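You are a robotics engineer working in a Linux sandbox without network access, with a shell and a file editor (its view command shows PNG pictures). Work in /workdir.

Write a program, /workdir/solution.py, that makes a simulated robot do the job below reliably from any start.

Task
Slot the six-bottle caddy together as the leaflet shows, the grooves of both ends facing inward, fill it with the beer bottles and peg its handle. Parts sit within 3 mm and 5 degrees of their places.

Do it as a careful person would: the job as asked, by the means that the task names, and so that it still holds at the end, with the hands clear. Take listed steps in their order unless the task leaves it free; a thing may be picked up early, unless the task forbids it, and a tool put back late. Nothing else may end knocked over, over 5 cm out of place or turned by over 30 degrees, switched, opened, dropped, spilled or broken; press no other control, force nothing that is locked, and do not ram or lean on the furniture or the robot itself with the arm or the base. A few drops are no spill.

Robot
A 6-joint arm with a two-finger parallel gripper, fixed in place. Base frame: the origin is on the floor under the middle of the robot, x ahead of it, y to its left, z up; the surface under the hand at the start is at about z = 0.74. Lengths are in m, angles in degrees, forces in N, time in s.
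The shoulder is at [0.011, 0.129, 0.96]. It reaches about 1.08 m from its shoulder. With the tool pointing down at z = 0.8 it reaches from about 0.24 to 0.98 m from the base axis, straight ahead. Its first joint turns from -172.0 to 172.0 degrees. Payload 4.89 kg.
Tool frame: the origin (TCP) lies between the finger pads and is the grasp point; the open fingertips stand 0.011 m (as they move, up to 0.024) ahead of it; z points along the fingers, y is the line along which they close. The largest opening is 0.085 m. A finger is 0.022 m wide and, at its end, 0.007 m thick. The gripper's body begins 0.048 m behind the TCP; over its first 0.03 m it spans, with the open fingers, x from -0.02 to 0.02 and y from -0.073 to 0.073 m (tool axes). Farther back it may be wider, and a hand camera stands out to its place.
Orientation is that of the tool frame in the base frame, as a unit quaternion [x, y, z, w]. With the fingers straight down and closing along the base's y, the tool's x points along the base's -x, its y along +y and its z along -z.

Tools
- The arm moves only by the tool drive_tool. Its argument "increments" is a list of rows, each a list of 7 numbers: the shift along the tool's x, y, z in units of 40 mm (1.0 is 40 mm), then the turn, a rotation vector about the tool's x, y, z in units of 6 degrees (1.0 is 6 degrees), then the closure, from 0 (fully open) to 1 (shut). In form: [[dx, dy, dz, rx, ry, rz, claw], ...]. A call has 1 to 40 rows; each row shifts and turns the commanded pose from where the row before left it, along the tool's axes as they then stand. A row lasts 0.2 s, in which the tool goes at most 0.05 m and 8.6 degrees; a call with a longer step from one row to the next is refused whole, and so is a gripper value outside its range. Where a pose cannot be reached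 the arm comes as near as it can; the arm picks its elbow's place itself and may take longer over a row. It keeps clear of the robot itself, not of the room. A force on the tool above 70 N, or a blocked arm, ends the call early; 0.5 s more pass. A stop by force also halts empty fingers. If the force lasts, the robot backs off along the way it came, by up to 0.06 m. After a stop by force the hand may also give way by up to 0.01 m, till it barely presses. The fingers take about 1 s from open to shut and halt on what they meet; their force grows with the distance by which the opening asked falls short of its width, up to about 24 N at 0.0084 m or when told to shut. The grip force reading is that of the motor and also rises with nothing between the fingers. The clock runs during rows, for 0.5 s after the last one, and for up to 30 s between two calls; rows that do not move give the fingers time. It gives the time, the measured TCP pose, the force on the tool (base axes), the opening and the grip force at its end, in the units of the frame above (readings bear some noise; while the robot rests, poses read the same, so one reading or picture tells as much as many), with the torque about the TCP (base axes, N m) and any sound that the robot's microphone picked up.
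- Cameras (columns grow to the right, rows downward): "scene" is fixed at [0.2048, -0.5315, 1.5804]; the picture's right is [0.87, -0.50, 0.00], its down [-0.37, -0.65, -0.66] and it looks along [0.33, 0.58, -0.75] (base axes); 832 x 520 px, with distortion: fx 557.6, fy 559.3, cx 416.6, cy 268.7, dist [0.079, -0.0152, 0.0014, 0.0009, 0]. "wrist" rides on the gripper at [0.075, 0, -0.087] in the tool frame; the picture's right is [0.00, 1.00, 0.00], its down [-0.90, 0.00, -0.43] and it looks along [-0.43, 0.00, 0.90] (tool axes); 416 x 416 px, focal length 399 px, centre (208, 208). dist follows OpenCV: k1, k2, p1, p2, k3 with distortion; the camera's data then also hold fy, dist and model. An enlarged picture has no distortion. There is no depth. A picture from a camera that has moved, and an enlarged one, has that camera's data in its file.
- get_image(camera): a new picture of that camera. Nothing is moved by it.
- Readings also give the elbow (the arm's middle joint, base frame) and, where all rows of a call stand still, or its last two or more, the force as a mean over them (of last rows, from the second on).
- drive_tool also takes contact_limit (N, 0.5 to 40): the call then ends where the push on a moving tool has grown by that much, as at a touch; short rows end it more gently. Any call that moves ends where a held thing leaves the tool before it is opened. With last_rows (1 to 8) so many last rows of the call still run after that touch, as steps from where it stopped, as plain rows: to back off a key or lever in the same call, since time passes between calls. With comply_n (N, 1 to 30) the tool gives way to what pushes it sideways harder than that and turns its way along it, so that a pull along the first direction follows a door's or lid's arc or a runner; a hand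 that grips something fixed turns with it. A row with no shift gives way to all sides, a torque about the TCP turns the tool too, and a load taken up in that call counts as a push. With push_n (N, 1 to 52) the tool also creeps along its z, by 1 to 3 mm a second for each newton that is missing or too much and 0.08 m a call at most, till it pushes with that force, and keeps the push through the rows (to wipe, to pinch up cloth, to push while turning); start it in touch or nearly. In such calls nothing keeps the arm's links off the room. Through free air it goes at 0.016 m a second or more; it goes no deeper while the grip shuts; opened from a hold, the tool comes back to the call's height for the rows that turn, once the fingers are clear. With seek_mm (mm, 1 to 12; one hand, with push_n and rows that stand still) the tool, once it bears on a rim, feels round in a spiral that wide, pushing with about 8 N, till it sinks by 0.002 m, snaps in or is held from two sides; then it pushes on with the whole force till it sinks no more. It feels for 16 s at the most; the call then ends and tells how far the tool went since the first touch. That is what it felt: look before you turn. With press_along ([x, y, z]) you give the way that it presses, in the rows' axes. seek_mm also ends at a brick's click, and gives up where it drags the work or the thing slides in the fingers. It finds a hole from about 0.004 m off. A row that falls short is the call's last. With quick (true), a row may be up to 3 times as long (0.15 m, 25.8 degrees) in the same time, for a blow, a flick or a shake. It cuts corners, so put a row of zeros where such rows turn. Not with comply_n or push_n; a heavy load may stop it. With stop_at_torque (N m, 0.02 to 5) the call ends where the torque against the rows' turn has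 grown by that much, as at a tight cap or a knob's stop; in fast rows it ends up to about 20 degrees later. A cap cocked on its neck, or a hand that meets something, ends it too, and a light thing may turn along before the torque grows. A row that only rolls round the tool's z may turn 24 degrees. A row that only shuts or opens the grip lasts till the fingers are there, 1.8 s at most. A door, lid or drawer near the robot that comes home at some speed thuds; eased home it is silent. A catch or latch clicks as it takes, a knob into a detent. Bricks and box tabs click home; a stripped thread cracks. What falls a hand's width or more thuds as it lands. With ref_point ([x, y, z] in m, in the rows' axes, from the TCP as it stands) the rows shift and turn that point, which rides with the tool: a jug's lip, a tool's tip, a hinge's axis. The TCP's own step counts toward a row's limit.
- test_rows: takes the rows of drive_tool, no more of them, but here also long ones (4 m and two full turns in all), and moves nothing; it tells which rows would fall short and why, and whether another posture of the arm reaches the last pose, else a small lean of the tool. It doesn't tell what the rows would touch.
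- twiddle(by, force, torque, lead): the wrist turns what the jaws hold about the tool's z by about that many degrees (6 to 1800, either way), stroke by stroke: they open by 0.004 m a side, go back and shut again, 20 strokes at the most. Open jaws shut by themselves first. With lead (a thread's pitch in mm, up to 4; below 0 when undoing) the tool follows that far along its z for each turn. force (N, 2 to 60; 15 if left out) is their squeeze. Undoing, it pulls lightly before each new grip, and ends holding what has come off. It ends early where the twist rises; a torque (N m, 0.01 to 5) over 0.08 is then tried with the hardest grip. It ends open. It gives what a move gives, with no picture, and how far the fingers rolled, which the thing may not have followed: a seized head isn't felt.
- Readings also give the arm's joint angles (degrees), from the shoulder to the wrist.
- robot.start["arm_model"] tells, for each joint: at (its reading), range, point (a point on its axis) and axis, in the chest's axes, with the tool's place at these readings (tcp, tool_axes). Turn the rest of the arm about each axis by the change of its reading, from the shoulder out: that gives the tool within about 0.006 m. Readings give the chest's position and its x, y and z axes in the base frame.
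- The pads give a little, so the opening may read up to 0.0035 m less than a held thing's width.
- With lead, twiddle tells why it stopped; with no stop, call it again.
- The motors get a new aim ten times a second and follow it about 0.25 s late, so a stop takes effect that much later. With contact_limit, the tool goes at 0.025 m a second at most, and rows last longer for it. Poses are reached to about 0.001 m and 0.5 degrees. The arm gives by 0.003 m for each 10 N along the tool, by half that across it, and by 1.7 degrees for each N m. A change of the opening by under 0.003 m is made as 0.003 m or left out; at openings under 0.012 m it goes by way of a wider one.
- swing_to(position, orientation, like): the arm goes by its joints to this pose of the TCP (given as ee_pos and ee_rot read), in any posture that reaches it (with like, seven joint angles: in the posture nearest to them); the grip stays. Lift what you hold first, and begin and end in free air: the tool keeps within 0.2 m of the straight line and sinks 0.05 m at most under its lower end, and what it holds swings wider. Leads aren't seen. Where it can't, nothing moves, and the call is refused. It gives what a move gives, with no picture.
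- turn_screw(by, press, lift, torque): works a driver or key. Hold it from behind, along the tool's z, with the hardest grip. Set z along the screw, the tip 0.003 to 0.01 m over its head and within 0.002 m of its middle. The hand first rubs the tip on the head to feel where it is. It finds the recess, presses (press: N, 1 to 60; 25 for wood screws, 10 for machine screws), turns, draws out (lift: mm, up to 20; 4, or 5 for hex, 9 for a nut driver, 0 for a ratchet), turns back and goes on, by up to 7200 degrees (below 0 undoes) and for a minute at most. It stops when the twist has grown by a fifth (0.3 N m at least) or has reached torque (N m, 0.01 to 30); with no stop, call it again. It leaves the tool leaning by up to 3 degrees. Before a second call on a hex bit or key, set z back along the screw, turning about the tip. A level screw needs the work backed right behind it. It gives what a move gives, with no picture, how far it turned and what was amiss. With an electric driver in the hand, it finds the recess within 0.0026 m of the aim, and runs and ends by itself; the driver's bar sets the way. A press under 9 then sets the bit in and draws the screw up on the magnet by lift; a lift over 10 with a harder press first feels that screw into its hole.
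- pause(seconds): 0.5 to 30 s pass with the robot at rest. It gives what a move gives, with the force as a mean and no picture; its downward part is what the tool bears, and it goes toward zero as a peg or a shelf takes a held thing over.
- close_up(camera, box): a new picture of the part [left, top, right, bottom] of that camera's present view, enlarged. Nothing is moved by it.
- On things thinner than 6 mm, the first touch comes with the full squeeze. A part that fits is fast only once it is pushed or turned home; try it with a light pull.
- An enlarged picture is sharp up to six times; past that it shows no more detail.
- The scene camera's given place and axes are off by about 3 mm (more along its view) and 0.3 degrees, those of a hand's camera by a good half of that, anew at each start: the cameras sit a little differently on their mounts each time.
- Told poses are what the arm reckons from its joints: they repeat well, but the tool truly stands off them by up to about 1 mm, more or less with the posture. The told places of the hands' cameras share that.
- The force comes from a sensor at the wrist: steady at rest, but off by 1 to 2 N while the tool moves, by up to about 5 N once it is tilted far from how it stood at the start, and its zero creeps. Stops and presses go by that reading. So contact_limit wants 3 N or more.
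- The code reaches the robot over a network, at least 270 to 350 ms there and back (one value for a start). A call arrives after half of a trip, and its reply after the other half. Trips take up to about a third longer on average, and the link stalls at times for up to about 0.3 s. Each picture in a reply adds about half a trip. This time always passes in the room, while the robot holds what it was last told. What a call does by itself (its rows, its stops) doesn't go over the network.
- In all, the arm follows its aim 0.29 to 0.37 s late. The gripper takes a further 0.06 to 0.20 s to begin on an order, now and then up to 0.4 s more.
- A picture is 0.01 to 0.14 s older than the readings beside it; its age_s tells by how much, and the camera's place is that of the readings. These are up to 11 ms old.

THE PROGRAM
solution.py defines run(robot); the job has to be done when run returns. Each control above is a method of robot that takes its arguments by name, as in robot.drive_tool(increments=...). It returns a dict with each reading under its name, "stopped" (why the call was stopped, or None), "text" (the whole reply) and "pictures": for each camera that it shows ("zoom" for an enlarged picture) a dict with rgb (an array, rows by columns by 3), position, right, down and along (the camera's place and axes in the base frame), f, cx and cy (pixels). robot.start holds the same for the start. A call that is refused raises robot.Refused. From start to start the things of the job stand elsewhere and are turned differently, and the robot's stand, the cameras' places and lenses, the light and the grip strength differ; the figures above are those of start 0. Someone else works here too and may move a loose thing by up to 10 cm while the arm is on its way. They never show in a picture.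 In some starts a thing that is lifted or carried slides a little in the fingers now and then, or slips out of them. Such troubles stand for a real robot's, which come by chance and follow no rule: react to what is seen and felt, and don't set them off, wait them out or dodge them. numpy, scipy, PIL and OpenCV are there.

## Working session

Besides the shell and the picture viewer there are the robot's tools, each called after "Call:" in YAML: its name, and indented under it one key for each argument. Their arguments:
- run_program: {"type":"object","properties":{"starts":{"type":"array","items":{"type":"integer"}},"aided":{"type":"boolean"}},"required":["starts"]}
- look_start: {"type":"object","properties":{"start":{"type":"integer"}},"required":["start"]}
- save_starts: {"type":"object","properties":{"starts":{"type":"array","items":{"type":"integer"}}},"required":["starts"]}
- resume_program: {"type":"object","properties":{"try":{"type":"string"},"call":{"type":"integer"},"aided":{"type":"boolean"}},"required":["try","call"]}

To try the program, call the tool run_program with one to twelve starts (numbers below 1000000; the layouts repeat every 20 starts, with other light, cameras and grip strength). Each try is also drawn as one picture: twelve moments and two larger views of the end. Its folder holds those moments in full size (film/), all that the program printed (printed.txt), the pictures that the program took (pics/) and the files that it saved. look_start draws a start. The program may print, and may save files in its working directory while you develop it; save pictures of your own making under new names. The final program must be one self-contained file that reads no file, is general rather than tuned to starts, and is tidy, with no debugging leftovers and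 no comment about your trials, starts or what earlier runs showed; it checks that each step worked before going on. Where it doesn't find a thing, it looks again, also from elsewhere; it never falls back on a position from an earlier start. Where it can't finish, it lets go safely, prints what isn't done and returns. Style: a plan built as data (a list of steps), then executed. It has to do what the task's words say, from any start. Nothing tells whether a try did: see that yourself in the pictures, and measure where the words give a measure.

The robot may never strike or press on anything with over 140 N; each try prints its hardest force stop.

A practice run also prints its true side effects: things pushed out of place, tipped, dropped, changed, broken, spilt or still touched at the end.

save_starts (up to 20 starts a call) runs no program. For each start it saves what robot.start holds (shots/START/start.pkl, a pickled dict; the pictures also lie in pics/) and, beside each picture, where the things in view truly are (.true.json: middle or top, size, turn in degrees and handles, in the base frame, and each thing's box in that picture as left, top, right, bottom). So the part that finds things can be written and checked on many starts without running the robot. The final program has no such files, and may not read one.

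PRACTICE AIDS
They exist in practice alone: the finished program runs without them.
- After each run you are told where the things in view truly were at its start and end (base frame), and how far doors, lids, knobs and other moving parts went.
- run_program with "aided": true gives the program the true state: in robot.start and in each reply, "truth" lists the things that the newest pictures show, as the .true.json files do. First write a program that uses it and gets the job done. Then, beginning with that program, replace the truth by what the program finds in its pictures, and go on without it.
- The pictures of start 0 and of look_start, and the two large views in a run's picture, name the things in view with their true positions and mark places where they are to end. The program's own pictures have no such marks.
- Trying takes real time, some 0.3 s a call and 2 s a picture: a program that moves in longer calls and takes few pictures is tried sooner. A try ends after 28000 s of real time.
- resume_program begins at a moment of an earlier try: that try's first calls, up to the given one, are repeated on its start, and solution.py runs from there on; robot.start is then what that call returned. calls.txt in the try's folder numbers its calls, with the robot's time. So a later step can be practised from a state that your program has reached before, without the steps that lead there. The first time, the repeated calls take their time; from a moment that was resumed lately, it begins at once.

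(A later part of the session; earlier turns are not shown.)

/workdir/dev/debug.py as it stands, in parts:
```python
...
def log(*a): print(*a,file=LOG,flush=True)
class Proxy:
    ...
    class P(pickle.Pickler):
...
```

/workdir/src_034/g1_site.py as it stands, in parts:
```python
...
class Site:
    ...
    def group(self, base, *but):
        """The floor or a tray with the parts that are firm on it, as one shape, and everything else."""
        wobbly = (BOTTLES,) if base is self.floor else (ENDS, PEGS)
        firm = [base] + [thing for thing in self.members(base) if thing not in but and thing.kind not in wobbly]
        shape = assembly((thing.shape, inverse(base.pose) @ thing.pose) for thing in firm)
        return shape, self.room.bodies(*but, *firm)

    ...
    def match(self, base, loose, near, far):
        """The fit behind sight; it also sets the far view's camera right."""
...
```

```bash
cd /workdir; cat src/g2_job.py
```

```text
# ---------------------------------------------------------------- fitting a part

DOWNWARD, FORWARD = np.array([0.0, 0.0, -1.0]), np.array([1.0, 0.0, 0.0])
STANDOFF, LEAD_IN, HOVER, FREE = 45.0, 17.0, 5.0, np.inf
AFLOAT = pose(z=1.1)  # lifts the handle from the bottom of the holes to their middle


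class Guesses:
    """Where an opening may truly be, as shifts and turns of the seat, narrowed down by tries that missed."""

    def __init__(self, tips, way, play):
        rng = np.random.default_rng(0)
        scatter = rng.normal(size=(600, 4)) * rng.choice([0.45, 0.9], size=(600, 1))
        scatter[0] = 0
        scale = np.where(np.isfinite(play), np.clip(np.array(play) / 0.55, 1, 3), 0)
        self.tips, self.play = tips, play
        self.offsets = np.column_stack([scatter[:, :3] * scale, scatter[:, 3:] * 0.2 * way])
        self.places = np.array([apply(motion(v), tips) for v in self.offsets])
        self.weights = np.ones(len(scatter))

    def fits(self, place, tips=slice(None)):
        return np.all(np.abs(self.places - place)[:, tips] < self.play, axis=(1, 2))

    def best(self):
        if np.all(self.weights == 1):
            return np.eye(4)
        return motion(self.offsets[np.argmax([self.weights @ self.fits(place) for place in self.places])])

    def missed(self, T, blamed):
        place = apply(T, self.tips)
        self.weights = self.weights * np.where(self.fits(place), 0.2, np.where(self.fits(place, blamed), 0.4, 0.99))


class Fitting:
    """Brings the held part along a straight way to its seat on a base; left is how far it still has to go."""

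    def __init__(self, site, base, seat, way, start=None):
        self.site, self.arm, self.base, self.seat, self.way = site, site.arm, base, seat, way
        self.part, self.felt = site.load[0], np.eye(4)
        self.start = self.left() if start is None else start

    def goal(self, left=0.0):
        return along(self.base.pose @ self.seat @ self.felt, *(-self.way * left))

    def direction(self):
        return self.goal()[:3, :3] @ self.way

    def miss(self, left=0.0):
        """Where each leading corner of the part is from its place, in the seat's axes."""
        tips = self.part.kind.tips
        return apply(inverse(self.goal(left)) @ self.arm.pose @ self.site.load[1], tips) - tips

    def left(self):
        return -self.miss().mean(0) @ self.way

    def sight(self):
        self.site.sight(self.site.floor, *([] if self.base is self.site.floor else [(self.base, AT_REST)]))

    def back_out(self, left):
        if self.left() < left - 1:
            self.site.shift(self.direction() * (self.left() - left), 3)

    def align(self, left, play):
        """Brings the part in line with its seat, that far short of it.

        The arm leaves out small steps and lands a little off its aim, anew each time. So each
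        correction goes by way of a larger step, and later ones only nudge the aim.
        """
        arm, tips, shifts, turns = self.arm, self.part.kind.tips, 0, 0
        for attempt in range(12):
            allowed = np.clip(0.35 * np.array(play), 0.18, 1.0) * (1.3 + 0.1 * attempt)
            miss, place = self.miss(left), arm.pose @ self.site.load[1]
            tilt = vector(inverse(self.goal()) @ place)[3:]
            twisted = np.abs(tilt).max() > 0.45 or np.any(np.abs(miss - miss.mean(0)) > 0.8 * allowed)
            if not twisted and np.all(np.abs(miss) <= allowed):
                return
            turns += twisted
            change = -np.r_[miss.mean(0) / (1 + shifts), tilt * twisted / np.clip(turns, 1, 3)]
            shifts = min(shifts + 1, 2) if np.linalg.norm(miss.mean(0)) < 2 else 0
            pivot = self.goal()
            pivot[:3, 3] = apply(place, tips).mean(0)
            detour = np.r_[1.3 * (self.way == 0) - 2 * self.way, self.way * twisted]
            tool, aside = (about_frame(pivot, change + extra) @ arm.pose for extra in (0, detour))
            self.site.check(arm.drive(between(arm.pose, aside, 4, 1.5) + [aside, tool, tool]))
            if twisted:
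                arm.look(apply(place, tips))

    def feel(self, level, give):
        """Steps past an edge that is met that far from the seat; gives the corners that bear on it, if any."""
        arm, direction = self.arm, self.direction()
        force, torque = arm.force, arm.torque
        marks = np.arange(level - 3, max(level - 10 - give, 0), -1.5 if give else -6)
        for step in -np.diff([self.left(), *marks]):
            self.site.shift(direction * step, 5)
            twist = (arm.torque - torque) @ arm.pose[:3, 1] * (len(self.part.kind.tips) > 1)
            if (force - arm.force) @ direction > 2.5 or abs(twist) > 0.1:
                levers = apply(self.part.pose, self.part.kind.tips) - arm.pose[:3, 3]
                blamed = np.flatnonzero(np.cross(direction, levers) @ arm.pose[:3, 1] * twist > 0)
                return list(blamed if len(blamed) else range(len(levers)))
        return []

    def slide_in(self, level):
        """Slides the part round on the edge that it bears on; tells whether it sank past it."""
        way = self.direction() @ self.arm.pose[:3, :3]
        self.site.check(self.arm.drive([self.arm.pose] * 2, push_n=8, seek_mm=3, press_along=[*map(float, way)]))
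        log('  seek', self.left(), self.miss(), self.arm.reply['text'][:500])
        return self.left() < level - 3

    def thread(self, level, play, give=0, sliding=False):
        """Gets the part past an edge that it meets that far from its seat and that leaves it this play.

        The edge may give way by so much; on a flat one the part can be slid about.
        """
        guesses = Guesses(self.part.kind.tips, self.way, play)
        if self.left() > level + LEAD_IN + 3:
            self.advance(level + HOVER, slack=12)
            if self.left() > level + HOVER + 2.5:
                lower = shifted(self.part.pose, self.direction() * (self.left() - level))
                self.site.gripped = inverse(self.arm.pose) @ lower
                self.site.shift(self.direction() * -HOVER, 3)
        for _ in range(9):
            self.sight()
            self.felt = guesses.best()
            self.align(level + HOVER, play)
            tried = inverse(self.base.pose @ self.seat) @ self.part.pose
            blamed = self.feel(level, give)
            if not blamed or sliding and self.slide_in(level):
                return
            guesses.missed(tried, blamed)
            self.back_out(level + HOVER)
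        raise Trouble(f"the {self.part.kind.name} does not go in")

    def advance(self, left, past=0.0, limit=4.0, slack=3.0):
        """Moves the part straight on till it is that far from its seat, or up to past farther till it meets something.

        After a touch it goes on as long as it gets farther with a light push; it may end short by the slack.
        """
        before, force = np.inf, self.arm.force
        while left + 2.5 < self.left() < before - 1.5 or past and before == np.inf:
            start, before, slow = self.arm.pose, self.left(), max(left, 3)
            marks = np.r_[np.linspace(before, slow, int(max(before - slow, 0) / 4) + 2)[1:],
                          np.arange(slow - 1.5, left - past - 0.1, -1.5)]
            path = [shifted(start, self.direction() * (before - mark)) for mark in marks if mark < before]
            self.site.check(self.arm.drive(path, contact_limit=limit))
            if (force - self.arm.force) @ self.direction() > limit:
                break
        if self.left() > left + slack:
            raise Trouble(f"the {self.part.kind.name} caught on its way")


def withdrawn(T, way, left):
    """The pose from which a part still has that far to go to T: straight down, or along its own way."""
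    return shifted(T, -left * (way if way is DOWNWARD else T[:3, :3] @ way))


def centred(hold, planned):
    """The hold once the pads have centred the part and turned it parallel to them."""
    change = vector(hold @ inverse(planned))
    return motion(change * [1, 0, 1, 0, 1, 0]) @ planned


class Job(Site):
    """The kinds of step that the plan is made of."""

    fitting = None

    def stances(self, part, poses, grip, way, lefts, clearance=0.8):
        """Those poses of a part at which the hand fits, and along the way that leads to them; the roomiest first."""
        kind, found = part.kind, []
        for T in poses:
            tools = [withdrawn(T, way, left) @ grip for left in np.linspace(*lefts, 6)]
            if skeleton(tools[0]) is not None:
                coming = [along(tools[0], z=-share * STANDOFF) for share in (0, 0.5, 1)]
                gap = min(self.room.gaps(coming, kind.opening, but=[part], most=8).min(),
                          self.room.gaps(tools, kind.width, but=[part], most=8).min())
                if gap > clearance:
                    found.append((abs(roll(tools[0])) / 60 - gap, T))
        return [T for _, T in sorted(found, key=first)]

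    def choose(self, kind, grips, seats, way, lefts):
        """A part of that kind, put in the pose to think of it in, and a grip for which every move is possible."""
        parts = [part for part in self.spare(kind) if part.base is None] or self.spare(kind)
        parts.sort(key=lambda part: -np.linalg.norm(part.pose[:2, 3]))
        for clearance, grip, part in product((0.8, -1), grips, parts):
            starts = self.stances(part, kind.turned(part.pose), grip, DOWNWARD, (0, kind.lift), clearance)[:2]
            ends = self.stances(part, seats, grip, way, lefts, clearance)[:2] if starts else ()
            for start, end in product(starts, ends):
                if self.room.route(shifted(start @ grip, UP * kind.lift), withdrawn(end, way, lefts[1]) @ grip,
                                   kind.width, (part, inverse(grip))):
                    part.pose = start
                    return part, grip
        raise Awkward(f"no way to bring the {kind.name} to its place", parts[0])

    def take(self, part, grip, sigmas=FLAT):
        """Looks at the part from close by and shuts the fingers on it."""
        arm, kind = self.arm, part.kind

        def look():
            fit = fit_pose([arm.look()], kind.shape, part.pose, sigmas, self.room.bodies(part, *self.trays))
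            if fit.support() < 0.5:
                raise Missing(f"the {kind.name} is not where it was", part)
            part.pose = fit.pose

        if abs(arm.width - kind.opening) > 3:
            arm.grip(kind.opening)
        self.go(along(part.pose @ grip, z=-STANDOFF))
        if part.base in self.trays:
            self.sight(part.base)
        look()
        if arm.move(part.pose @ grip, 5, contact_limit=6) and arm.move(part.pose @ grip, 3, contact_limit=6):
            raise Missing(f"the fingers met something at the {kind.name}", part)
        look()
        arm.grip(0)
        if abs(arm.width - kind.width) > 3.5:
            raise Missing(f"the fingers missed the {kind.name}", part)
        self.gripped = centred(inverse(arm.pose) @ part.pose, inverse(grip))
        self.load = part, self.gripped

    def pick(self, part, grip):
        """Takes a part and draws it out of its tray."""
        self.take(part, grip)
        part.base = None
        self.shift((part.pose[:3, 2] if part.pose[2, 2] > 0.9 else UP) * part.kind.lift, 4)

    def let_go(self):
        part, self.load, self.fitting, self.backdrop = self.load[0], None, None, None
        self.arm.grip(part.kind.opening)
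        self.arm.move(along(self.arm.pose, z=-STANDOFF), 8)

    def show(self, hover):
        """Holds the part up over that tool pose, turned broadside to the scene camera, and measures the hold.

        A picture of that place without the part, the backdrop, later tells the part's edges from all others.
        """
        (part, hold), eye = self.load, np.array(self.arm.scene["position"]) * 1000
        caddy = np.concatenate([apply(thing.pose, thing.shape.skin) for thing in (self.floor, *self.built())])
        rise = max(caddy[:, 2].max() + 20 - apply(hover @ hold, part.shape.skin)[:, 2].min(), 10)
        tool = raised(hover, hover[2, 3] + rise)
        middle = pose(*apply(tool @ hold, part.shape.skin).mean(0))
        poses = {turn: about_frame(middle, [0, 0, 0, 0, 0, turn]) @ tool for turn in range(-80, 81, 20)}
        if not self.backdrop:
            sweep = [apply(T @ hold, part.shape.skin) for T in (hover, *poses.values())]
            self.backdrop = self.arm.look_from_afar(np.concatenate([caddy, *sweep]))

        def worth(turn):
            T = poses[turn]
            seen = 1 - hidden(apply(T @ hold, part.shape.skin), eye, robot_bodies(T, self.arm.width), 0).mean()
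            facing = 1 if part.kind.is_round() else abs(T[:3, 1] @ unit((eye - middle[:3, 3]) * [1, 1, 0]))
            return seen * min(facing, 0.75) - abs(turn) / 600

        if next(self.tour((poses[turn] for turn in sorted(poses, key=worth, reverse=True)), 5), None) is not None:
            self.sight(self.floor, broadside=True)

    def bring(self, kind, base, seats, way, lefts):
        """Takes a part, unless one is held, and brings it to where its way into one of the seats begins."""
        if not self.load:
            self.pick(*self.choose(kind, kind.grips, [base.pose @ seat for seat in seats], way, lefts))
        part, hold = self.load
        ends = self.stances(part, [base.pose @ seat for seat in seats], inverse(hold), way, lefts, -6)
        if not ends:
            raise Trouble(f"no room for the hand at the place of the {kind.name}")
        fitting = Fitting(self, base, inverse(base.pose) @ ends[0], way, lefts[1])
        self.show(fitting.goal(fitting.start) @ inverse(hold))
        self.go(fitting.goal(fitting.start) @ inverse(self.load[1]))
        self.fitting = fitting
        return fitting

    def lower(self, kind, base, seats, gates):
        """Lowers a part of that kind to one of the seats, past the gates: (distance from the seat, play) pairs."""
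        fitting = self.bring(kind, base, seats, DOWNWARD, (0, gates[0][0] + LEAD_IN))
        for gate in gates:
            fitting.thread(*gate)
        fitting.advance(0, 8, kind.push, np.clip(gates[-1][0] / 2, 4, 10))
        part, seat = fitting.part, base.pose @ fitting.seat
        self.let_go()
        part.pose = seat @ pose(*(inverse(seat) @ part.pose)[:2, 3])
        part.base, part.seat = self.floor, inverse(self.floor.pose) @ seat
        self.make_sure(part)

    def make_sure(self, part):
        """Checks that a part that was let go sits in its place."""
        seen = self.sight(self.floor, (part, AT_REST))[0] > 0.4 or self.confirm(part, [part.pose], AT_REST, AT_REST)
        miss = vector(inverse(self.floor.pose @ part.seat) @ part.pose)
        log('  placed', miss, 'floor', vector(self.floor.pose))
        good = seen and np.linalg.norm(miss[:3]) < 3 and np.linalg.norm(miss[3:]) < 5
        part.base = self.floor if good else None
        if not good:
            text = f"the {part.kind.name} does not sit in its place"
            raise Trouble(text) if seen else Missing(text, part)

    def place(self, kind, seat, gates):
        self.lower(kind, self.floor, kind.turned(seat), gates)

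    def holes(self, T):
        """Where the holes of both ends are along a handle at T, the rear one first."""
        return np.sort([apply(inverse(T) @ end.pose, [0, 0, HOLE_Z])[0] for end in self.built(ENDS)])

    def start_handle(self, gate):
        """Pushes the handle through one end until it balances there; the end leans along with it."""
        seats = HANDLES.turned(pose(z=HOLE_Z + HANDLE_HEIGHT / 2) @ AFLOAT)
        fitting = self.bring(HANDLES, self.floor, seats, FORWARD, (END_X, gate[0] + LEAD_IN))
        fitting.thread(*gate)
        fitting.advance(END_X, limit=5)
        self.ends_lean = True
        for _ in range(4):
            fitting.sight()
            short = self.holes(fitting.part.pose)[0]
            if short < 1.5:
                break
            self.shift(fitting.direction() * short, 3, contact_limit=4)
        self.let_go()
        fitting.part.base, fitting.part.seat = self.floor, fitting.seat @ inverse(AFLOAT)

    def retake(self, handle):
        """Takes the handle between the ends; it may have tipped in its hole and moved with that end."""
        seat = self.floor.pose @ handle.seat
        level = along(seat, x=(inverse(seat) @ handle.pose)[0, 3] - 4)
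        for grip in SECOND_HOLDS:
            if self.stances(handle, [seat], grip, FORWARD, (0, END_X)) and self.stances(handle, [level], grip, DOWNWARD, (0, 0)):
                self.go(along(level @ grip, z=-STANDOFF))
                self.sight(self.floor)
                handle.pose = likeliest(self.views(self.floor, handle), HANDLE, level, (16, 1, 0, 0, 9, 1),
                                        (2, 0.7, 0.2, 0.5, 1, 1), self.room.bodies(handle),
                                        along(seat, -END_X, 0, -HANDLE_HEIGHT / 2)).pose
                self.sight(self.floor, (handle, (1, 0.5, 0.15, 0.5, 1, 1)))
                log('  holes', self.holes(seat) - about(END_X), vector(inverse(self.floor.pose @ handle.seat) @ handle.pose))
                return self.take(handle, grip, (2, 0.5, 0.1, 0, 0.2, 0.5))
        raise Trouble("no room for the hand on the handle")

    def straighten(self, fitting):
        """Stands the ends upright, which lean along with the handle and stay so on the slats that they shift.

        The handle bears on the end that leans more and draws it back, and then lifts off both.
        """
        for _ in range(5):
            fitting.sight()
            leans = self.holes(fitting.goal()) - about(END_X)
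            log('  holes', leans, fitting.miss())
            fitting.align(0, (2, 2, 2))
            if np.abs(leans).max() < 2.5:
                return
            k, home = np.abs(leans).argmax(), self.arm.pose
            side, ahead = 2 * k - 1, fitting.direction() * leans[k]
            bearing = about_frame(along(fitting.goal(), x=-side * END_X), [0, 0, 0, 0, 0.9 * side, 0]) @ home
            path = between(home, shifted(home, ahead), 4) + [shifted(bearing, ahead)] * 2
            path += between(path[-1], bearing, 3) + [bearing]
            self.check(self.arm.drive(path + [shifted(home, UP * z) for z in np.repeat([0, 1.2, 2.4, 0], 3)]))

    def finish_handle(self, gate):
        """Pushes the handle on through the other end."""
        handle, = self.built(HANDLES)
        self.retake(handle)
        fitting = self.fitting = Fitting(self, self.floor, handle.seat @ AFLOAT, FORWARD)
        fitting.sight()
        if fitting.left() > gate[0] - 12:
            fitting.align(fitting.left(), (FREE, 1.5, 1.5))
            fitting.thread(*gate)
        fitting.advance(0, limit=5)
        self.straighten(Fitting(self, self.floor, handle.seat, FORWARD))
        self.let_go()
        self.sight(self.floor, (handle, (2, 0.5, 0.5, 0.2, 0.2, 0.2)))
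        seat = self.floor.pose @ handle.seat
        log('  holes', self.holes(seat) - about(END_X), vector(inverse(seat) @ handle.pose))
        if np.abs(self.holes(seat) - about(END_X)).max() > 4.5 or np.linalg.norm((handle.pose - seat)[:3, 3]) > 2.3:
            raise Trouble("the handle and the ends do not sit in their places")

    def peg(self, outward, gate):
        """Sets a peg in the handle's hole at the far or the near end."""
        handle, = self.built(HANDLES)
        side = np.sign(handle.pose[:3, 0] @ self.floor.pose[:3, 0]) * outward
        seats = [pose(side * PEG_X, 0, 28, 90 * (1 + side) + yaw) for yaw in range(-75, 76, 25)]
        self.lower(PEGS, handle, seats, [gate])

    def lay_out(self, peg):
        """Lays a peg that lies awkwardly on the free middle of its tray, with its head away from the robot."""
        middle = apply(peg.home[0].pose, [-1, 80, 7.5])
        rests = [T for yaw in (0, 40, -40, 80, -80) for T in PEGS.turned(pose(*middle, yaw) @ LYING @ pose(z=20))]
        self.pick(*self.choose(PEGS, SIDE_HOLDS, rests, DOWNWARD, (0, LEAD_IN)))
        hold = self.load[1]
        for rest in self.stances(peg, rests, inverse(hold), DOWNWARD, (0, LEAD_IN), -6)[:1]:
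            self.go(shifted(rest, UP * LEAD_IN) @ inverse(hold))
        self.shift(DOWNWARD * (LEAD_IN + 1), 2, contact_limit=4)
        self.let_go()

    def recover(self, trouble):
        """Gets clear, back along the way in, and looks for what went missing."""
        arm, fitting, self.fitting = self.arm, self.fitting, None
        if self.load and self.load[0].base is self.floor:
            if fitting and fitting.left() < fitting.start - 4:
                self.shift(fitting.direction() * -3, 3)
                self.shift(fitting.direction() * (fitting.left() - fitting.start), 3, contact_limit=5)
            self.let_go()
        elif self.load and fitting:
            fitting.back_out(fitting.start)
        elif not self.load:
            arm.grip(max(arm.width + 12, 30) if arm.asked == 0 else arm.asked)
            if self.room.gaps([arm.pose], arm.width)[0] < 10:
                arm.move(along(arm.pose, z=-STANDOFF), 5, contact_limit=10)
        if isinstance(trouble, Missing) and trouble.thing is self.floor:
            self.find_group(self.floor)
        elif isinstance(trouble, Missing) and trouble.thing.base is not self.floor:
            self.find_part(trouble.thing)
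        elif isinstance(trouble, Awkward) and trouble.thing.kind is PEGS:
            self.lay_out(trouble.thing)

    def withdraw(self):
        """Sets down what is still held, where it came from, and takes the hand clear."""
        if self.load and self.load[0].base is None:
            part, hold = self.load
            tray, seat = part.home
            for _ in self.tour((along(T, z=part.kind.lift + 10) @ inverse(hold) for T in part.kind.turned(tray.pose @ seat)), 0):
                self.shift(DOWNWARD * (part.kind.lift + 12), 2, contact_limit=4)
                break
            else:
                return
        if self.load:
            self.let_go()
        self.park()
```

```bash
cd /workdir; cat src/h_plan.py; cat dev/debug.py; cat dev/build.sh; cat dev/sum.sh; cat dev/lib.py; ls runs
```

```text
# ---------------------------------------------------------------- the plan

# The leaflet stands behind the caddy and leans back; this wedge, placed by the caddy's floor, holds it.
LEAFLET = Shape().solid([(x, y, z) for y in about(230) for x, z in ((145, 0), (400, 0), (210, 250), (400, 250))])


def slats(kind, layer):
    return [(kind.name, Job.place, kind, pose(0, y, 28 * layer), [(SHOULDER - 28 * (layer - 1), (0.9, 0.55, FREE))])
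            for y in about(GROOVE_Y)]


PLAN = [
    ("find the parts", Job.survey),
    *[("end", Job.place, ENDS, pose(x, 0, 0, yaw), [(TENON, (0.55, 0.9, FREE))]) for x, yaw in ((END_X, 180), (-END_X, 0))],
    *slats(MAPLE, 1), *slats(RED, 2), *slats(MAPLE, 3),
    ("long divider", Job.place, LONG, pose(0, 0, 60), [(END_TOP + 6, (3, FREE, FREE)), (6, (0.7, 0.5, FREE), 0, True)]),
    *[("short divider", Job.place, SHORT, pose(x, 0, 60, 90), [(84, (1.1, FREE, FREE)), (30, (0.75, 0.75, FREE))])
      for x in about(NOTCH_X)],
    *[("bottle", Job.place, BOTTLES, pose(x, y, 166), [(165, (3, 3, FREE)), (84, (2.5, 2.5, FREE)), (3, (1, 1, FREE))])
      for x in (2 * NOTCH_X, 0, -2 * NOTCH_X) for y in about(NOTCH_X)],
    ("handle, first end", Job.start_handle, (END_X + 6 + HANDLE_HALF, (FREE, 0.7, 0.8), 9)),
    ("handle, second end", Job.finish_handle, (HANDLE_HALF - END_X + 6, (FREE, 0.7, 0.8), 9)),
    *[("peg", Job.peg, outward, (15.5, (0.55, 0.55, FREE))) for outward in (1, -1)],
]


def carry_out(job, action, arguments):
    """Tries a step a few times; gives what stood in its way, if it can't be done."""
    trouble = None
    for _ in range(7):
        try:
            if trouble:
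                job.recover(trouble)
            return action(job, *arguments)
        except (Trouble, job.arm.robot.Refused) as new:
            trouble = new
    return trouble


def run(robot):
    job = Job(robot)
    for done, (_, action, *arguments) in enumerate(PLAN):
        trouble = carry_out(job, action, arguments)
        if trouble:
            print(f"Stopped: {trouble}. Not done: {', '.join(name for name, *_ in PLAN[done:])}.")
            break
    else:
        print("The caddy is built, filled and pegged.")
    try:
        job.recover(None)
        job.withdraw()
    except (Trouble, robot.Refused) as trouble:
        print(f"The hand could not withdraw: {trouble}.")
# ---- development wrapper
import pickle,sys,os,time,traceback,io
np.set_printoptions(precision=2,suppress=True,linewidth=200)
LOG=open('log.txt','w'); ORDER=open('order.txt','w'); FITS=open('fits.pkl','wb'); TRUTH=open('truth.pkl','wb')
def log(*a): print(*a,file=LOG,flush=True)
class Proxy:
    def __init__(s,r,n=0): s.r=r; s.n=n; s.start=r.start
    def __getattr__(s,k):
        f=getattr(s.r,k)
        if k=='Refused': return f
        def g(**kw):
            s.n+=1; out=f(**kw)
            for p in (out.get('pictures') or {}).values(): p['n']=s.n; ORDER.write(f'{s.n}\n'); ORDER.flush()
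            if out.get('pictures') and out.get('truth'): pickle.dump((s.n,JOB[0].arm.pose if JOB else None,out['truth']),TRUTH); TRUTH.flush()
            if k=='drive_tool':
                rows=np.array(kw['increments']); o={a:b for a,b in kw.items() if a!='increments'}
                snd={a:b for a,b in out.items() if a not in KNOWN}
                log(f"   d{s.n} t{out['time']:.0f} r{len(rows)}",np.round(np.array(out['ee_pos'])*1000,1),'F',np.array(out['contact_force']),'M',np.array(out['wrist_torque'])+np.cross(Rotation.from_quat(out['ee_rot']).as_matrix()[:,2]*.142,out['contact_force']),'w%.1f'%(out['width']*1000),o or '',(out['stopped'] or '')[:60],snd or '',EXTRA(out))
            return out
        return g
KNOWN={'stopped','text','time','ee_pos','ee_rot','contact_force','wrist_torque','width','grip_force','joint angles','elbow','chest position','chest axes','pictures','truth','mean force',"joints allow a turn about the tool's z of"}
EXTRA=lambda out:''
_print=print
_vinit=View.__init__
def vinit(s,p): _vinit(s,p); s.n=p.get('n',0)
View.__init__=vinit
_adjust=adjust
def adjust(sightings,bl,sigmas,reaches):
    t=time.time(); f=_adjust(sightings,bl,sigmas,reaches)
    recs=[]
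    for v,sh,pl in sightings:
        a=visible_edges(v,sh,pl(f.values),[*bl,*[(s,at(f.values)) for w,s,at in sightings if w.rgb is v.rgb and at is not pl]]); recs.append((v.n,a[1].astype('f4')))
    inner=any(f.name in ('new_hold','scour') for f in traceback.extract_stack(limit=7))
    if not inner: pickle.dump(recs,FITS); FITS.flush()
    if len(reaches) and not QUIET and not inner and sys._getframe(2).f_code.co_name not in ('<genexpr>',) and sys._getframe(3).f_code.co_name not in ('<genexpr>','spot','slid'): log('  fit',sorted({v.n for v,*_ in sightings}),*[f.values[i:i+6] for i in range(6*(len(f.values)>12 or len(sightings)==2),len(f.values),6)],'sup',(f.agreed/(f.shown+3)),f.shown.astype(int),'%.1fs'%(time.time()-t))
    return f
QUIET=False
def trace(cls,name,after):
    f=getattr(cls,name)
    def g(s,*a,**k):
        r=f(s,*a,**k); after(s,r,*a,**k); return r
    setattr(cls,name,g)
trace(Fitting,'feel',lambda s,r,level,*a:log('  feel',[int(i) for i in r],'level %.1f left %.1f'%(level,s.left()),'miss',s.miss().ravel(),'felt',vector(s.felt)))
trace(Fitting,'align',lambda s,r,left,*a:log('  align',s.arm.robot.n,s.miss(left).ravel()))
trace(Fitting,'advance',lambda s,r,left,*a,**k:log('  advance %.1f -> %.1f'%(left,s.left())))
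trace(Job,'choose',lambda s,r,kind,grips,*a:log('  choose',r[0].pose[:3,3],'grip',[i for i,g in enumerate(grips) if g is r[1]],'roll',round(roll(r[0].pose@r[1]))))
NAMED={k:v for k,v in list(globals().items()) if isinstance(v,(Shape,Kind))}
def save(job,i,extra=None):
    nm={id(v):k for k,v in NAMED.items()}
    class P(pickle.Pickler):
        def persistent_id(s,o):
            if id(o) in nm: return nm[id(o)]
            if isinstance(o,Proxy): return 'robot'
            if isinstance(o,type) and o.__name__ in ('Job','Arm','Room','Thing','Shape','View','Fitting'): return o.__name__
    P(open(f'state{i}.pkl' if extra is None else f'{i}.pkl','wb')).dump((job,job.arm.robot.n if extra is None else extra))
View.__getstate__=lambda s:{k:v for k,v in s.__dict__.items() if k not in ('tone','layers')}
def _setstate(s,d): s.__dict__.update(d); s.tone=cv2.GaussianBlur(np.sqrt(s.rgb.astype(np.float32)+8),(0,0),0.7); s.layers=[s.tone]
View.__setstate__=_setstate
_match=Site.match
def match(s,*a):
    save(s,f'match{a[2].n}',a); return _match(s,*a)
Site.match=match
JOB=[]
def restore(path,robot):
    class U(pickle.Unpickler):
        def persistent_load(s,k): return robot if k=='robot' else globals()[k]
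    job,robot.n=U(open(path,'rb')).load(); job.__dict__.setdefault('backdrop',None); return job
_recover=Job.recover
def recover(s,e):
    if e:
        r=s.arm.robot; log('TROUBLE',r.n,repr(e)); print(STEP[0],r.n,e); save(s,f'trouble{r.n}',STEP[0])
        r.get_image(camera='wrist'); r.get_image(camera='scene')
    _recover(s,e)
Job.recover=recover
trace(Site,'new_hold',lambda s,r,n,f,b:r and log('  SLID' if travel(s.load[0].shape,s.gripped,s.load[1])>2.5 else '  rehold',n.n,'show'*b,vector(inverse(pose(z=14))@s.gripped@inverse(s.load[1])@pose(z=14))[[0,2,4]]))
STEP=[0]
def run(robot):
    robot=Proxy(robot); first=0
    if RESUME: job=restore(f'/workdir/runs/{RESUME[0]}/state{RESUME[1]}.pkl',robot); first=RESUME[1]
    else: job=Job(robot)
    t0=time.time(); JOB.append(job)
    try:
        for i,(name,action,*args) in list(enumerate(PLAN))[first:LAST]:
            STEP[0]=i; save(job,i); log(f'STEP {i} {name} call {robot.n} real {time.time()-t0:.0f} cpu {time.process_time():.0f}')
            e=carry_out(job,action,args)
            if e: log('GAVE UP',repr(e)); print('gave up',i,e); break
        else: save(job,i+1); print('done')
        log(f'END call {robot.n} real {time.time()-t0:.0f} cpu {time.process_time():.0f}')
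        job.recover(None); job.withdraw(); robot.get_image(camera='scene')
    except Exception as e:
        log('FAILED',traceback.format_exc()); print('step',STEP,repr(e))
#!/bin/bash
# usage: build.sh [last step] [run folder, step to resume]
cd /workdir; cat src/[a-h]*.py dev/debug.py $EXTRA > solution.py
echo "LAST=${1:-99}" >> solution.py
if [ -n "$2" ]; then echo "RESUME=('$2',$3)" >> solution.py; grep -E "^(STEP $3 |END)" runs/$2/log.txt | head -1; else echo "RESUME=None" >> solution.py; fi
python3 -m py_compile solution.py
#!/bin/bash
# usage: sum.sh prefix: one block per run
for d in /workdir/runs/$1*; do echo "== $(basename $d) $(grep -E '^(END)' $d/log.txt) taps $(grep -c 'feel \[[0-9]' $d/log.txt)"; awk '/^STEP/{s=$2} /^TROUBLE|^GAVE|^FAILED|SLID/{print "  " s, $0}' $d/log.txt | cut -c1-110 | head -${2:-8}; done
import glob,pickle,sys,time,json
exec(''.join(open(f).read() for f in sorted(glob.glob('/workdir/src/[a-h]*.py'))))
np.set_printoptions(precision=2,suppress=True,linewidth=170)
def toolpose(r):
    T=np.eye(4); T[:3,:3]=Rotation.from_quat(r['ee_rot']).as_matrix(); T[:3,3]=np.array(r['ee_pos'])*1000; return T
def draw(view,bodies,k=2,blockers=()):
    im=cv2.resize(view.rgb,None,fx=k,fy=k,interpolation=cv2.INTER_CUBIC)
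    for shape,T in bodies:
        px=visible_edges(view,shape,T,list(blockers))[1]
        for p in px: cv2.circle(im,(int((p[0]*k-.5)*16),int((p[1]*k-.5)*16)),12,(0,255,0),-1,cv2.LINE_AA,4)
    return im
def write(n,im): cv2.imwrite('/workdir/view/'+n+'.png',np.ascontiguousarray(im[...,::-1]))
def grid(ims,c):
    ims=list(ims)
    while len(ims)%c: ims.append(np.zeros_like(ims[0]))
    return np.vstack([np.hstack(ims[i:i+c]) for i in range(0,len(ims),c)])
def _setstate(s,d): s.__dict__.update(d); s.tone=cv2.GaussianBlur(np.sqrt(s.rgb.astype(np.float32)+8),(0,0),0.7); s.layers=[s.tone]
View.__setstate__=_setstate
def load(path):
    class U(pickle.Unpickler):
        def persistent_load(s,k): return None if k=='robot' else globals()[k]
    return U(open(path,'rb')).load()
def pictures(run):
    R=glob.glob(f'/workdir/runs/{run}*')[0]
    order=[int(l) for l in open(R+'/order.txt')]
    return dict(zip(order[::-1],sorted(glob.glob(R+'/pics/*.png'),key=lambda f:int(f.split('/')[-1].split('_')[0]))[::-1]))
def getview(path,fix=None):
    d=json.load(open(path[:-4]+'.json')); d['rgb']=cv2.imread(path)[...,::-1].copy(); v=View(d)
    if fix is not None: v.camera=v.told@fix
    return v
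034_start80
034_start81
034_start82
034_start83
034_start84
034_start85
034_start86
034_start87
034_start88
034_start89
034_start90
034_start91
035_start102
035_start104
035_start106
035_start108
035_start92
035_start93
035_start94
035_start95
035_start96
035_start97
035_start98
035_start99
```

```bash
cd /workdir; awk '/^STEP 18/{p=1} p' runs/035_start98/log.txt | grep -E '^STEP|holes|TROUBLE|GAVE|advance|SLID|rehold|feel' | cut -c1-150 | head -70; cat dev/leans.py; cat dev/truth.py
```

```text
STEP 18 handle, first end call 574 real 1034 cpu 70
  feel [] level 238.6 left 220.6 miss [-220.65    0.06    0.38] felt [0. 0. 0. 0. 0. 0.]
  advance 102.3 -> 101.0
STEP 19 handle, second end call 610 real 1107 cpu 76
  holes [1.14 2.36] [-95.82  -0.11  -0.04  -0.06  -0.19   0.12]
  advance 39.0 -> 39.6
  feel [] level 34.0 left 16.8 miss [-16.79  -0.29   0.22] felt [0. 0. 0. 0. 0. 0.]
  advance 0.0 -> 0.1
  holes [ 5.74 11.36] [[0.37 0.34 1.77]]
  holes [6.14 8.95] [[-0.03  0.34  0.16]]
  holes [5.93 8.64] [[-0.07  0.35  0.06]]
  holes [5.2  9.14] [[-0.02  0.1  -0.1 ]]
  holes [5.72 6.34] [[ 0.03 -0.12 -0.04]]
  holes [7.28 8.24] [ 1.39 -0.36 -0.29 -0.12 -0.18  0.29]
TROUBLE 665 Trouble('the handle and the ends do not sit in their places')
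  holes [7.27 7.89] [ 1.21 -0.42 -0.36 -0.01  0.09  0.33]
  advance 0.0 -> -1.5
  holes [7.05 9.3 ] [[ 0.94 -0.47 -0.38]]
  holes [7.41 8.93] [[ 0.4  -0.04  0.63]]
  holes [3.07 8.71] [[ 0.23  0.05 -0.28]]
  holes [4.19 8.3 ] [[0.51 0.1  0.57]]
  holes [4.41 8.43] [[0.51 0.28 0.67]]
  holes [7.28 7.33] [ 1.49 -0.45  0.63  0.26 -0.02  0.26]
TROUBLE 702 Trouble('the handle and the ends do not sit in their places')
  holes [6.94 7.42] [ 6.05 -0.38 -0.43 -0.03 -0.15  0.18]
  advance 0.0 -> -5.2
  holes [6.87 8.79] [[ 5.2  -0.37 -0.51]]
  holes [1.68 7.61] [[-0.75  0.52  0.12]]
  holes [2.57 7.  ] [[-0.88  0.05  0.2 ]]
  holes [0.9  6.81] [[-1.5   0.2   0.51]]
  holes [4.78 6.97] [[-0.67 -0.01  0.02]]
  holes [1.44 6.18] [-1.43 -0.5  -0.18  0.01  0.12  0.2 ]
TROUBLE 740 Trouble('the handle and the ends do not sit in their places')
  holes [1.84 6.3 ] [-1.22 -0.37  0.15 -0.01 -0.22  0.11]
  advance 0.0 -> 0.9
  holes [1.61 8.75] [[-0.84 -0.96  0.79]]
  holes [4.93 8.39] [[-0.4  -0.16  0.17]]
  holes [4.62 7.07] [[-0.5   0.05  0.24]]
  holes [4.77 8.09] [[-0.18  0.16 -0.07]]
  holes [5.15 8.45] [[-0.19  0.12  0.09]]
  holes [0.38 5.26] [-0.46 -0.33  0.11  0.01 -0.3   0.18]
TROUBLE 777 Trouble('the handle and the ends do not sit in their places')
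  holes [0.67 5.53] [-0.27 -0.34 -0.33 -0.01 -0.03  0.17]
  advance 0.0 -> 0.3
  holes [1.89 7.4 ] [[-0.63  0.52 -0.18]]
  holes [4.39 7.28] [[-0.81  0.3  -0.29]]
  holes [4.61 4.11] [[-0.92  0.61 -0.23]]
  holes [4.97 7.84] [[ 0.68  0.01 -0.25]]
  holes [4.96 7.44] [[-0.7   0.06 -0.47]]
  holes [2.14 5.77] [-0.11 -0.42  0.05  0.02  0.01  0.22]
TROUBLE 815 Trouble('the handle and the ends do not sit in their places')
  holes [2.06 5.77] [ 0.24 -0.34 -0.13 -0.02 -0.11  0.2 ]
  advance 0.0 -> -0.3
  holes [3.28 8.75] [[1.07 0.27 0.18]]
  holes [5.84 8.57] [[-0.33  0.01 -0.04]]
  holes [1.56 9.34] [[ 0.31  0.1  -0.22]]
  holes [2.05 9.2 ] [[ 0.3   0.35 -0.13]]
  holes [0.54 7.72] [[0.09 0.58 0.92]]
  holes [6.98 7.93] [ 0.78 -0.8  -0.16  0.03 -0.25  0.16]
TROUBLE 854 Trouble('the handle and the ends do not sit in their places')
  holes [6.85 7.52] [ 0.88 -0.8  -0.38 -0.03  0.05  0.08]
  advance 0.0 -> -1.2
  holes [ 7.27 10.36] [[ 0.8  -1.05 -0.07]]
  holes [7.36 9.32] [[ 0.02 -0.11  0.04]]
  holes [2.14 8.99] [[-0.5   0.61  0.29]]
  holes [2.05 6.4 ] [[-0.52  0.34  0.38]]
  holes [5.97 8.48] [[-0.56  0.43  0.21]]
  holes [3.6  7.69] [-0.47 -0.17  0.39 -0.19 -0.05  0.17]
GAVE UP Trouble('the handle and the ends do not sit in their places')
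# usage: leans.py run n0 n1: true offsets of ends, handle and pegs in the floor's frame
import sys; sys.path.insert(0,'/workdir/dev')
from truth import records
import numpy as np
last=None; fl=None
for n,T,tr in records(sys.argv[1]):
    for t in tr:
        if t['name']=='caddy floor': fl=t
    if not int(sys.argv[2])<=n<=int(sys.argv[3]) or fl is None or not any(t['name']=='caddy floor' for t in tr): continue
    a=np.radians(fl['yaw']); R=np.array([[np.cos(a),np.sin(a)],[-np.sin(a),np.cos(a)]])
    o=[(t['name'].split()[-1],*np.round(R@(np.array(t['centre'][:2])-fl['centre'][:2])*1000).astype(int).tolist(),round(t['centre'][2]*1000),t.get('tilt')) for t in tr if t['name'] in ('caddy end','oak handle bar') or 'peg' in t['name'] and t['centre'][2]>.9]
    o=(fl['centre'][:2],sorted(o))
    if o!=last and len(o[1])>1: print(n,*o[0],*o[1]); last=o
# usage: truth.py run name-substring: prints changes of the true places
import sys,pickle,glob,numpy as np
def records(run):
    f=open(glob.glob(f'/workdir/runs/{run}*')[0]+'/truth.pkl','rb')
    while True:
        try: yield pickle.load(f)
        except Exception: return
if __name__=='__main__':
  seen=[]
  for n,T,tr in records(sys.argv[1]):
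    if len(sys.argv)>3 and not int(sys.argv[3])<=n<=int(sys.argv[4]): continue
    for t in (tr if isinstance(tr,list) else tr['things']):
        if sys.argv[2] in t['name']:
            k=(t['name'],tuple(t['centre']),t.get('yaw'),t.get('tilt'))
            if k not in seen: seen.append(k); print(n,*k)
```

```bash
cd /workdir; awk '/^STEP 9 /{p=1} /^STEP 10 /{p=0} p' runs/035_start95/log.txt | cut -c1-200 | tail -42
```

```text
STEP 9 long divider call 274 real 518 cpu 41
  choose [584.15 426.04 817.56] grip [0] roll -48
   d275 t550 r1 [751.4 133.6 894.8] F [ 0.1  0.2 -0.3] M [ 0.03 -0.01 -0.02] w26.1    
   d276 t557 r28 [588.3 441.4 860.7] F [ 0.3 -0.1 -0.2] M [ 0.01 -0.01 -0.01] w26.1    
  fit [277, 278] [ 1.33  0.06  0.84  0.01  0.01 -0.04] sup [0.75 0.82] [287 447] 0.1s
  fit [279] [ 0.04  0.07  0.11  0.    0.   -0.02] sup [0.97] [242] 0.0s
   d280 t561 r9 [589.5 441.  817.7] F [-0.2  0.1 -0.2] M [ 0.02 -0.   -0.01] w26.1 {'contact_limit': 6}   
  fit [281] [-0.24  0.04 -0.33  0.    0.   -0.09] sup [0.94] [221] 0.0s
   d282 t563 r1 [589.5 440.9 817.7] F [-0.1  0.   0. ] M [ 0.01 -0.03 -0.02] w8.7    
   d283 t565 r4 [589.6 440.5 833.7] F [-0.4  0.4 -1. ] M [ 0.03 -0.01 -0.04] w8.7    
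   d285 t572 r29 [ 787.7   68.8 1055. ] F [-0.1  0.1 -0.2] M [ 0.02 -0.01  0.  ] w8.7    
  fit [286, 287] [-0.64  0.07 -0.19  0.02 -0.02 -0.01] [-0.42 -0.01 -0.07  0.03 -0.9  -0.02] sup [0.94 0.87 0.89 0.64] [469 814 128 143] 0.2s
  rehold 286 show [ 0.36  0.2  -0.19]
  fit [286, 287] [-0.06  0.   -0.22  0.01 -0.01 -0.01] [-0.27 -0.   -0.07  0.03 -0.63 -0.03] sup [0.96 0.88 0.91 0.7 ] [468 814 130 144] 0.4s
   d288 t577 r9 [ 788.3   63.6 1043.7] F [-0.3  0.5 -0.4] M [ 0.02 -0.02 -0.01] w8.7    
  fit [289, 290] [ 0.12  0.01 -0.27  0.04 -0.03 -0.05] [ 0.03  0.04  0.02  0.02 -0.11 -0.  ] sup [0.94 0.86 0.93 0.64] [396 830 126 131] 0.2s
   d291 t580 r6 [ 788.1   63.3 1032.3] F [-0.6 -0.4 -0.9] M [ 0.   -0.02 -0.01] w8.7    
  align 292 [-0.59  0.38  0.77 -0.6  -0.69 -0.34]
   d293 t582 r2 [ 788.    63.3 1023.9] F [ 0.1 -0.1 -0.5] M [0.01 0.01 0.01] w8.7    
   d294 t584 r2 [ 788.    63.1 1017.6] F [-0.2  0.1 -0.6] M [ 0.03 -0.03  0.01] w8.7    
  feel [] level 209.0 left 199.7 miss [ -0.5    0.27 200.21  -0.51  -0.8  199.1 ] felt [0. 0. 0. 0. 0. 0.]
   d295 t593 r40 [790.   62.9 861.5] F [ 0.1 -0.4 -0.6] M [ 0.   -0.   -0.02] w8.7 {'contact_limit': 4.0}   
   d296 t595 r8 [790.2  62.9 831. ] F [-0.4  0.3 -0.2] M [0.03 0.01 0.  ] w8.7 {'contact_limit': 4.0}   
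  advance 11.0 -> 13.1
  fit [297, 298] [-0.26  0.28  0.21  0.03 -0.03  0.06] [-0.1   0.13 -0.09 -0.01  0.02 -0.02] sup [0.97 0.88 0.95 0.71] [235 675 125  49] 0.2s
   d299 t598 r4 [787.7  63.6 828.7] F [-0.3  0.4 -0.6] M [ 0.02 -0.02 -0.01] w8.7    
   d301 t601 r4 [787.5  63.8 829.6] F [-0.5  0.  -0.9] M [-0.   -0.02 -0.01] w8.7    
   d302 t602 r4 [787.9  63.  830.1] F [ 0.5  0.2 -0.8] M [-0.   -0.01 -0.01] w8.7    
   d303 t604 r4 [787.8  63.1 829.6] F [ 0.1 -0.2 -0.1] M [ 0. -0. -0.] w8.7    
   d304 t606 r4 [787.9  63.2 829.2] F [-0.3  0.3 -0.7] M [ 0.03 -0.03 -0.01] w8.7    
   d305 t608 r4 [787.4  64.2 829.3] F [ 0.5 -0.2 -0.3] M [ 0.01 -0.01 -0.01] w8.7    
   d306 t610 r4 [787.8  63.7 829.4] F [ 0.3  0.4 -0.1] M [ 0.02 -0.01 -0.01] w8.7    
  align 306 [ 0.15  0.29 -0.47  0.15  0.1   0.09]
   d307 t611 r2 [787.9  63.4 823.1] F [-0.5 -0.6  1.1] M [-0.03 -0.09  0.01] w8.7    
  feel [] level 6.0 left 4.5 miss [ 0.55 -0.2   3.8   0.55 -0.03  5.11] felt [0. 0. 0. 0. 0. 0.]
   d308 t613 r8 [788.   63.6 822. ] F [-0.6  0.   0.9] M [0.   0.01 0.01] w8.7 {'contact_limit': 8} stopped in row 5: the force on the tool changed by as much a {'stopped in row 5': "the force on the 
  advance 0.0 -> 3.3
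   d309 t614 r1 [788.1  63.5 822. ] F [-0.3  0.   0.1] M [-0.01  0.    0.  ] w26.1    
   d310 t616 r6 [787.1  64.1 866.7] F [ 0.1 -0.1 -0.2] M [ 0.01 -0.   -0.01] w26.1    
  fit [311, 312] [-0.69 -0.03 -0.04  0.03 -0.03  0.01] [ 0.58 -0.26 -0.04  0.01 -0.    0.06] sup [0.98 0.89 0.94 0.54] [320 914 246  91] 0.3s
  placed [ 1.45 -0.38  0.21  0.01  0.    0.06] floor [771.87  64.83 758.27   0.03  -0.04  -5.81]
```

```bash
cd /workdir; python3 dev/leans.py 035_start98 570 900 | cut -c1-170 | head -60
```

```text
573 0.7 0.077 ('end', -103, 1, 852, 0) ('end', 102, 0, 852, 0)
604 0.7 0.077 ('end', -104, 0, 852, 1) ('end', 99, 0, 853, 2)
607 0.7 0.077 ('end', -104, 0, 852, 1) ('end', 99, 0, 852, 2)
612 0.7 0.077 ('end', -104, 0, 852, 1) ('end', 102, 0, 852, 0)
627 0.7 0.077 ('end', -103, 1, 852, 0) ('end', 102, 0, 852, 0)
643 0.7 0.077 ('end', -103, 0, 852, 0) ('end', 102, 0, 852, 0)
656 0.7 0.077 ('end', -103, 0, 852, 0) ('end', 103, -1, 852, 1)
659 0.7 0.077 ('end', -103, 0, 852, 0) ('end', 103, -1, 852, 0)
664 0.7 0.077 ('end', -103, 1, 852, 0) ('end', 102, 0, 852, 0)
687 0.7 0.077 ('end', -103, 0, 852, 0) ('end', 102, 0, 852, 0)
690 0.7 0.077 ('end', -103, 0, 852, 0) ('end', 105, -1, 852, 1)
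691 0.7 0.077 ('end', -103, 0, 852, 0) ('end', 104, -1, 852, 1)
701 0.7 0.077 ('end', -103, 0, 852, 0) ('end', 102, 0, 852, 0)
718 0.7 0.077 ('end', -103, 1, 852, 0) ('end', 102, 0, 852, 0)
724 0.7 0.077 ('end', -103, 1, 852, 0) ('end', 105, -1, 852, 2)
727 0.7 0.077 ('end', -103, 1, 852, 0) ('end', 104, -1, 852, 1)
730 0.7 0.077 ('end', -103, 1, 852, 0) ('end', 105, -1, 852, 1)
734 0.7 0.077 ('end', -103, 1, 852, 0) ('end', 102, 0, 852, 0)
739 0.7 0.077 ('end', -103, 1, 852, 0) ('end', 104, -1, 852, 1)
756 0.7 0.077 ('end', -103, 1, 852, 0) ('end', 104, 0, 852, 1)
762 0.7 0.077 ('end', -103, 1, 852, 0) ('end', 102, 0, 852, 0)
765 0.7 0.077 ('end', -103, 1, 852, 0) ('end', 103, -1, 852, 0)
768 0.7 0.077 ('end', -103, 1, 852, 0) ('end', 102, 0, 852, 0)
776 0.7 0.077 ('end', -103, 1, 852, 0) ('end', 105, 0, 852, 1)
793 0.7 0.077 ('end', -103, 1, 852, 0) ('end', 104, 0, 852, 1)
798 0.7 0.077 ('end', -103, 1, 852, 0) ('end', 103, -1, 852, 0)
801 0.7 0.077 ('end', -103, 1, 852, 0) ('end', 102, 0, 852, 0)
804 0.7 0.077 ('end', -103, 0, 852, 0) ('end', 102, 0, 852, 0)
806 0.7 0.077 ('end', -103, 1, 852, 0) ('end', 102, 0, 852, 0)
814 0.7 0.077 ('end', -103, 1, 852, 0) ('end', 104, 0, 852, 1)
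836 0.7 0.077 ('end', -103, 1, 852, 0) ('end', 104, -1, 852, 1)
838 0.7 0.077 ('end', -103, 0, 852, 0) ('end', 103, -1, 852, 0)
841 0.7 0.077 ('end', -103, 1, 852, 0) ('end', 105, -1, 852, 2)
847 0.7 0.077 ('end', -103, 1, 852, 0) ('end', 106, -1, 852, 2)
853 0.7 0.077 ('end', -103, 1, 852, 0) ('end', 102, 0, 852, 0)
879 0.7 0.077 ('end', -103, 1, 852, 0) ('end', 105, -1, 852, 2)
885 0.7 0.077 ('end', -103, 0, 852, 0) ('end', 103, -1, 852, 0)
890 0.7 0.077 ('end', -103, 1, 852, 0) ('end', 104, -1, 852, 1)
```

```bash
cd /workdir; cat > /tmp/adv.py <<'E'
import glob,re,collections,numpy as np
D=collections.defaultdict(list); P=collections.defaultdict(list)
for f in sorted(glob.glob('/workdir/runs/03[45]*/log.txt')):
    name=None; last=None
    for l in open(f):
        if l.startswith('STEP'): name=' '.join(l.split(' call')[0].split()[2:])
        m=re.match(r'  advance 0.0 -> (\S+)',l)
        if m: last=float(m.group(1))
        if l.startswith('  placed'):
            D[name].append(last); P[name].append([float(v) for v in l.split('[')[1].split(']')[0].split()])
for k,v in D.items():
    print(k,len(v),np.round(np.percentile(v,[0,5,50,95]),1),np.sort(v)[-5:], 'placed max',np.abs(P[k]).max(0).round(1))
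E
python3 /tmp/adv.py
```

```text
end 47 [-1.1 -0.6  0.2  0.8] [0.7 0.8 0.8 1.  1.9] placed max [1.9 0.6 0.4 0.1 0.  0.5]
maple slat 92 [-1.4 -1.   0.   0.7] [0.8 0.9 1.2 2.3 3.2] placed max [1.7 0.9 0.6 0.  0.  0.3]
red slat 46 [-2.  -0.5  0.2  0.8] [0.8 0.8 0.8 0.8 0.9] placed max [1.1 0.7 0.4 0.1 0.  0.3]
long divider 22 [-1.5 -1.   0.   3.2] [0.6 0.9 1.1 3.3 3.8] placed max [1.7 1.6 1.5 0.  0.  0.4]
short divider 43 [-2.3 -0.7  0.7  2.8] [2.3 2.4 2.9 3.6 4.1] placed max [1.7 1.4 0.9 0.  0.  0.5]
bottle 122 [-0.3  0.2  1.2  1.9] [1.9 2.  2.2 2.9 3.2] placed max [2.8 1.4 0.8 0.1 0.1 0.3]
peg 38 [-1.7 -1.5 -0.4  1. ] [0.7 0.9 1.  1.2 1.4] placed max [1.5 1.  0.5 0.  0.  0.2]
```

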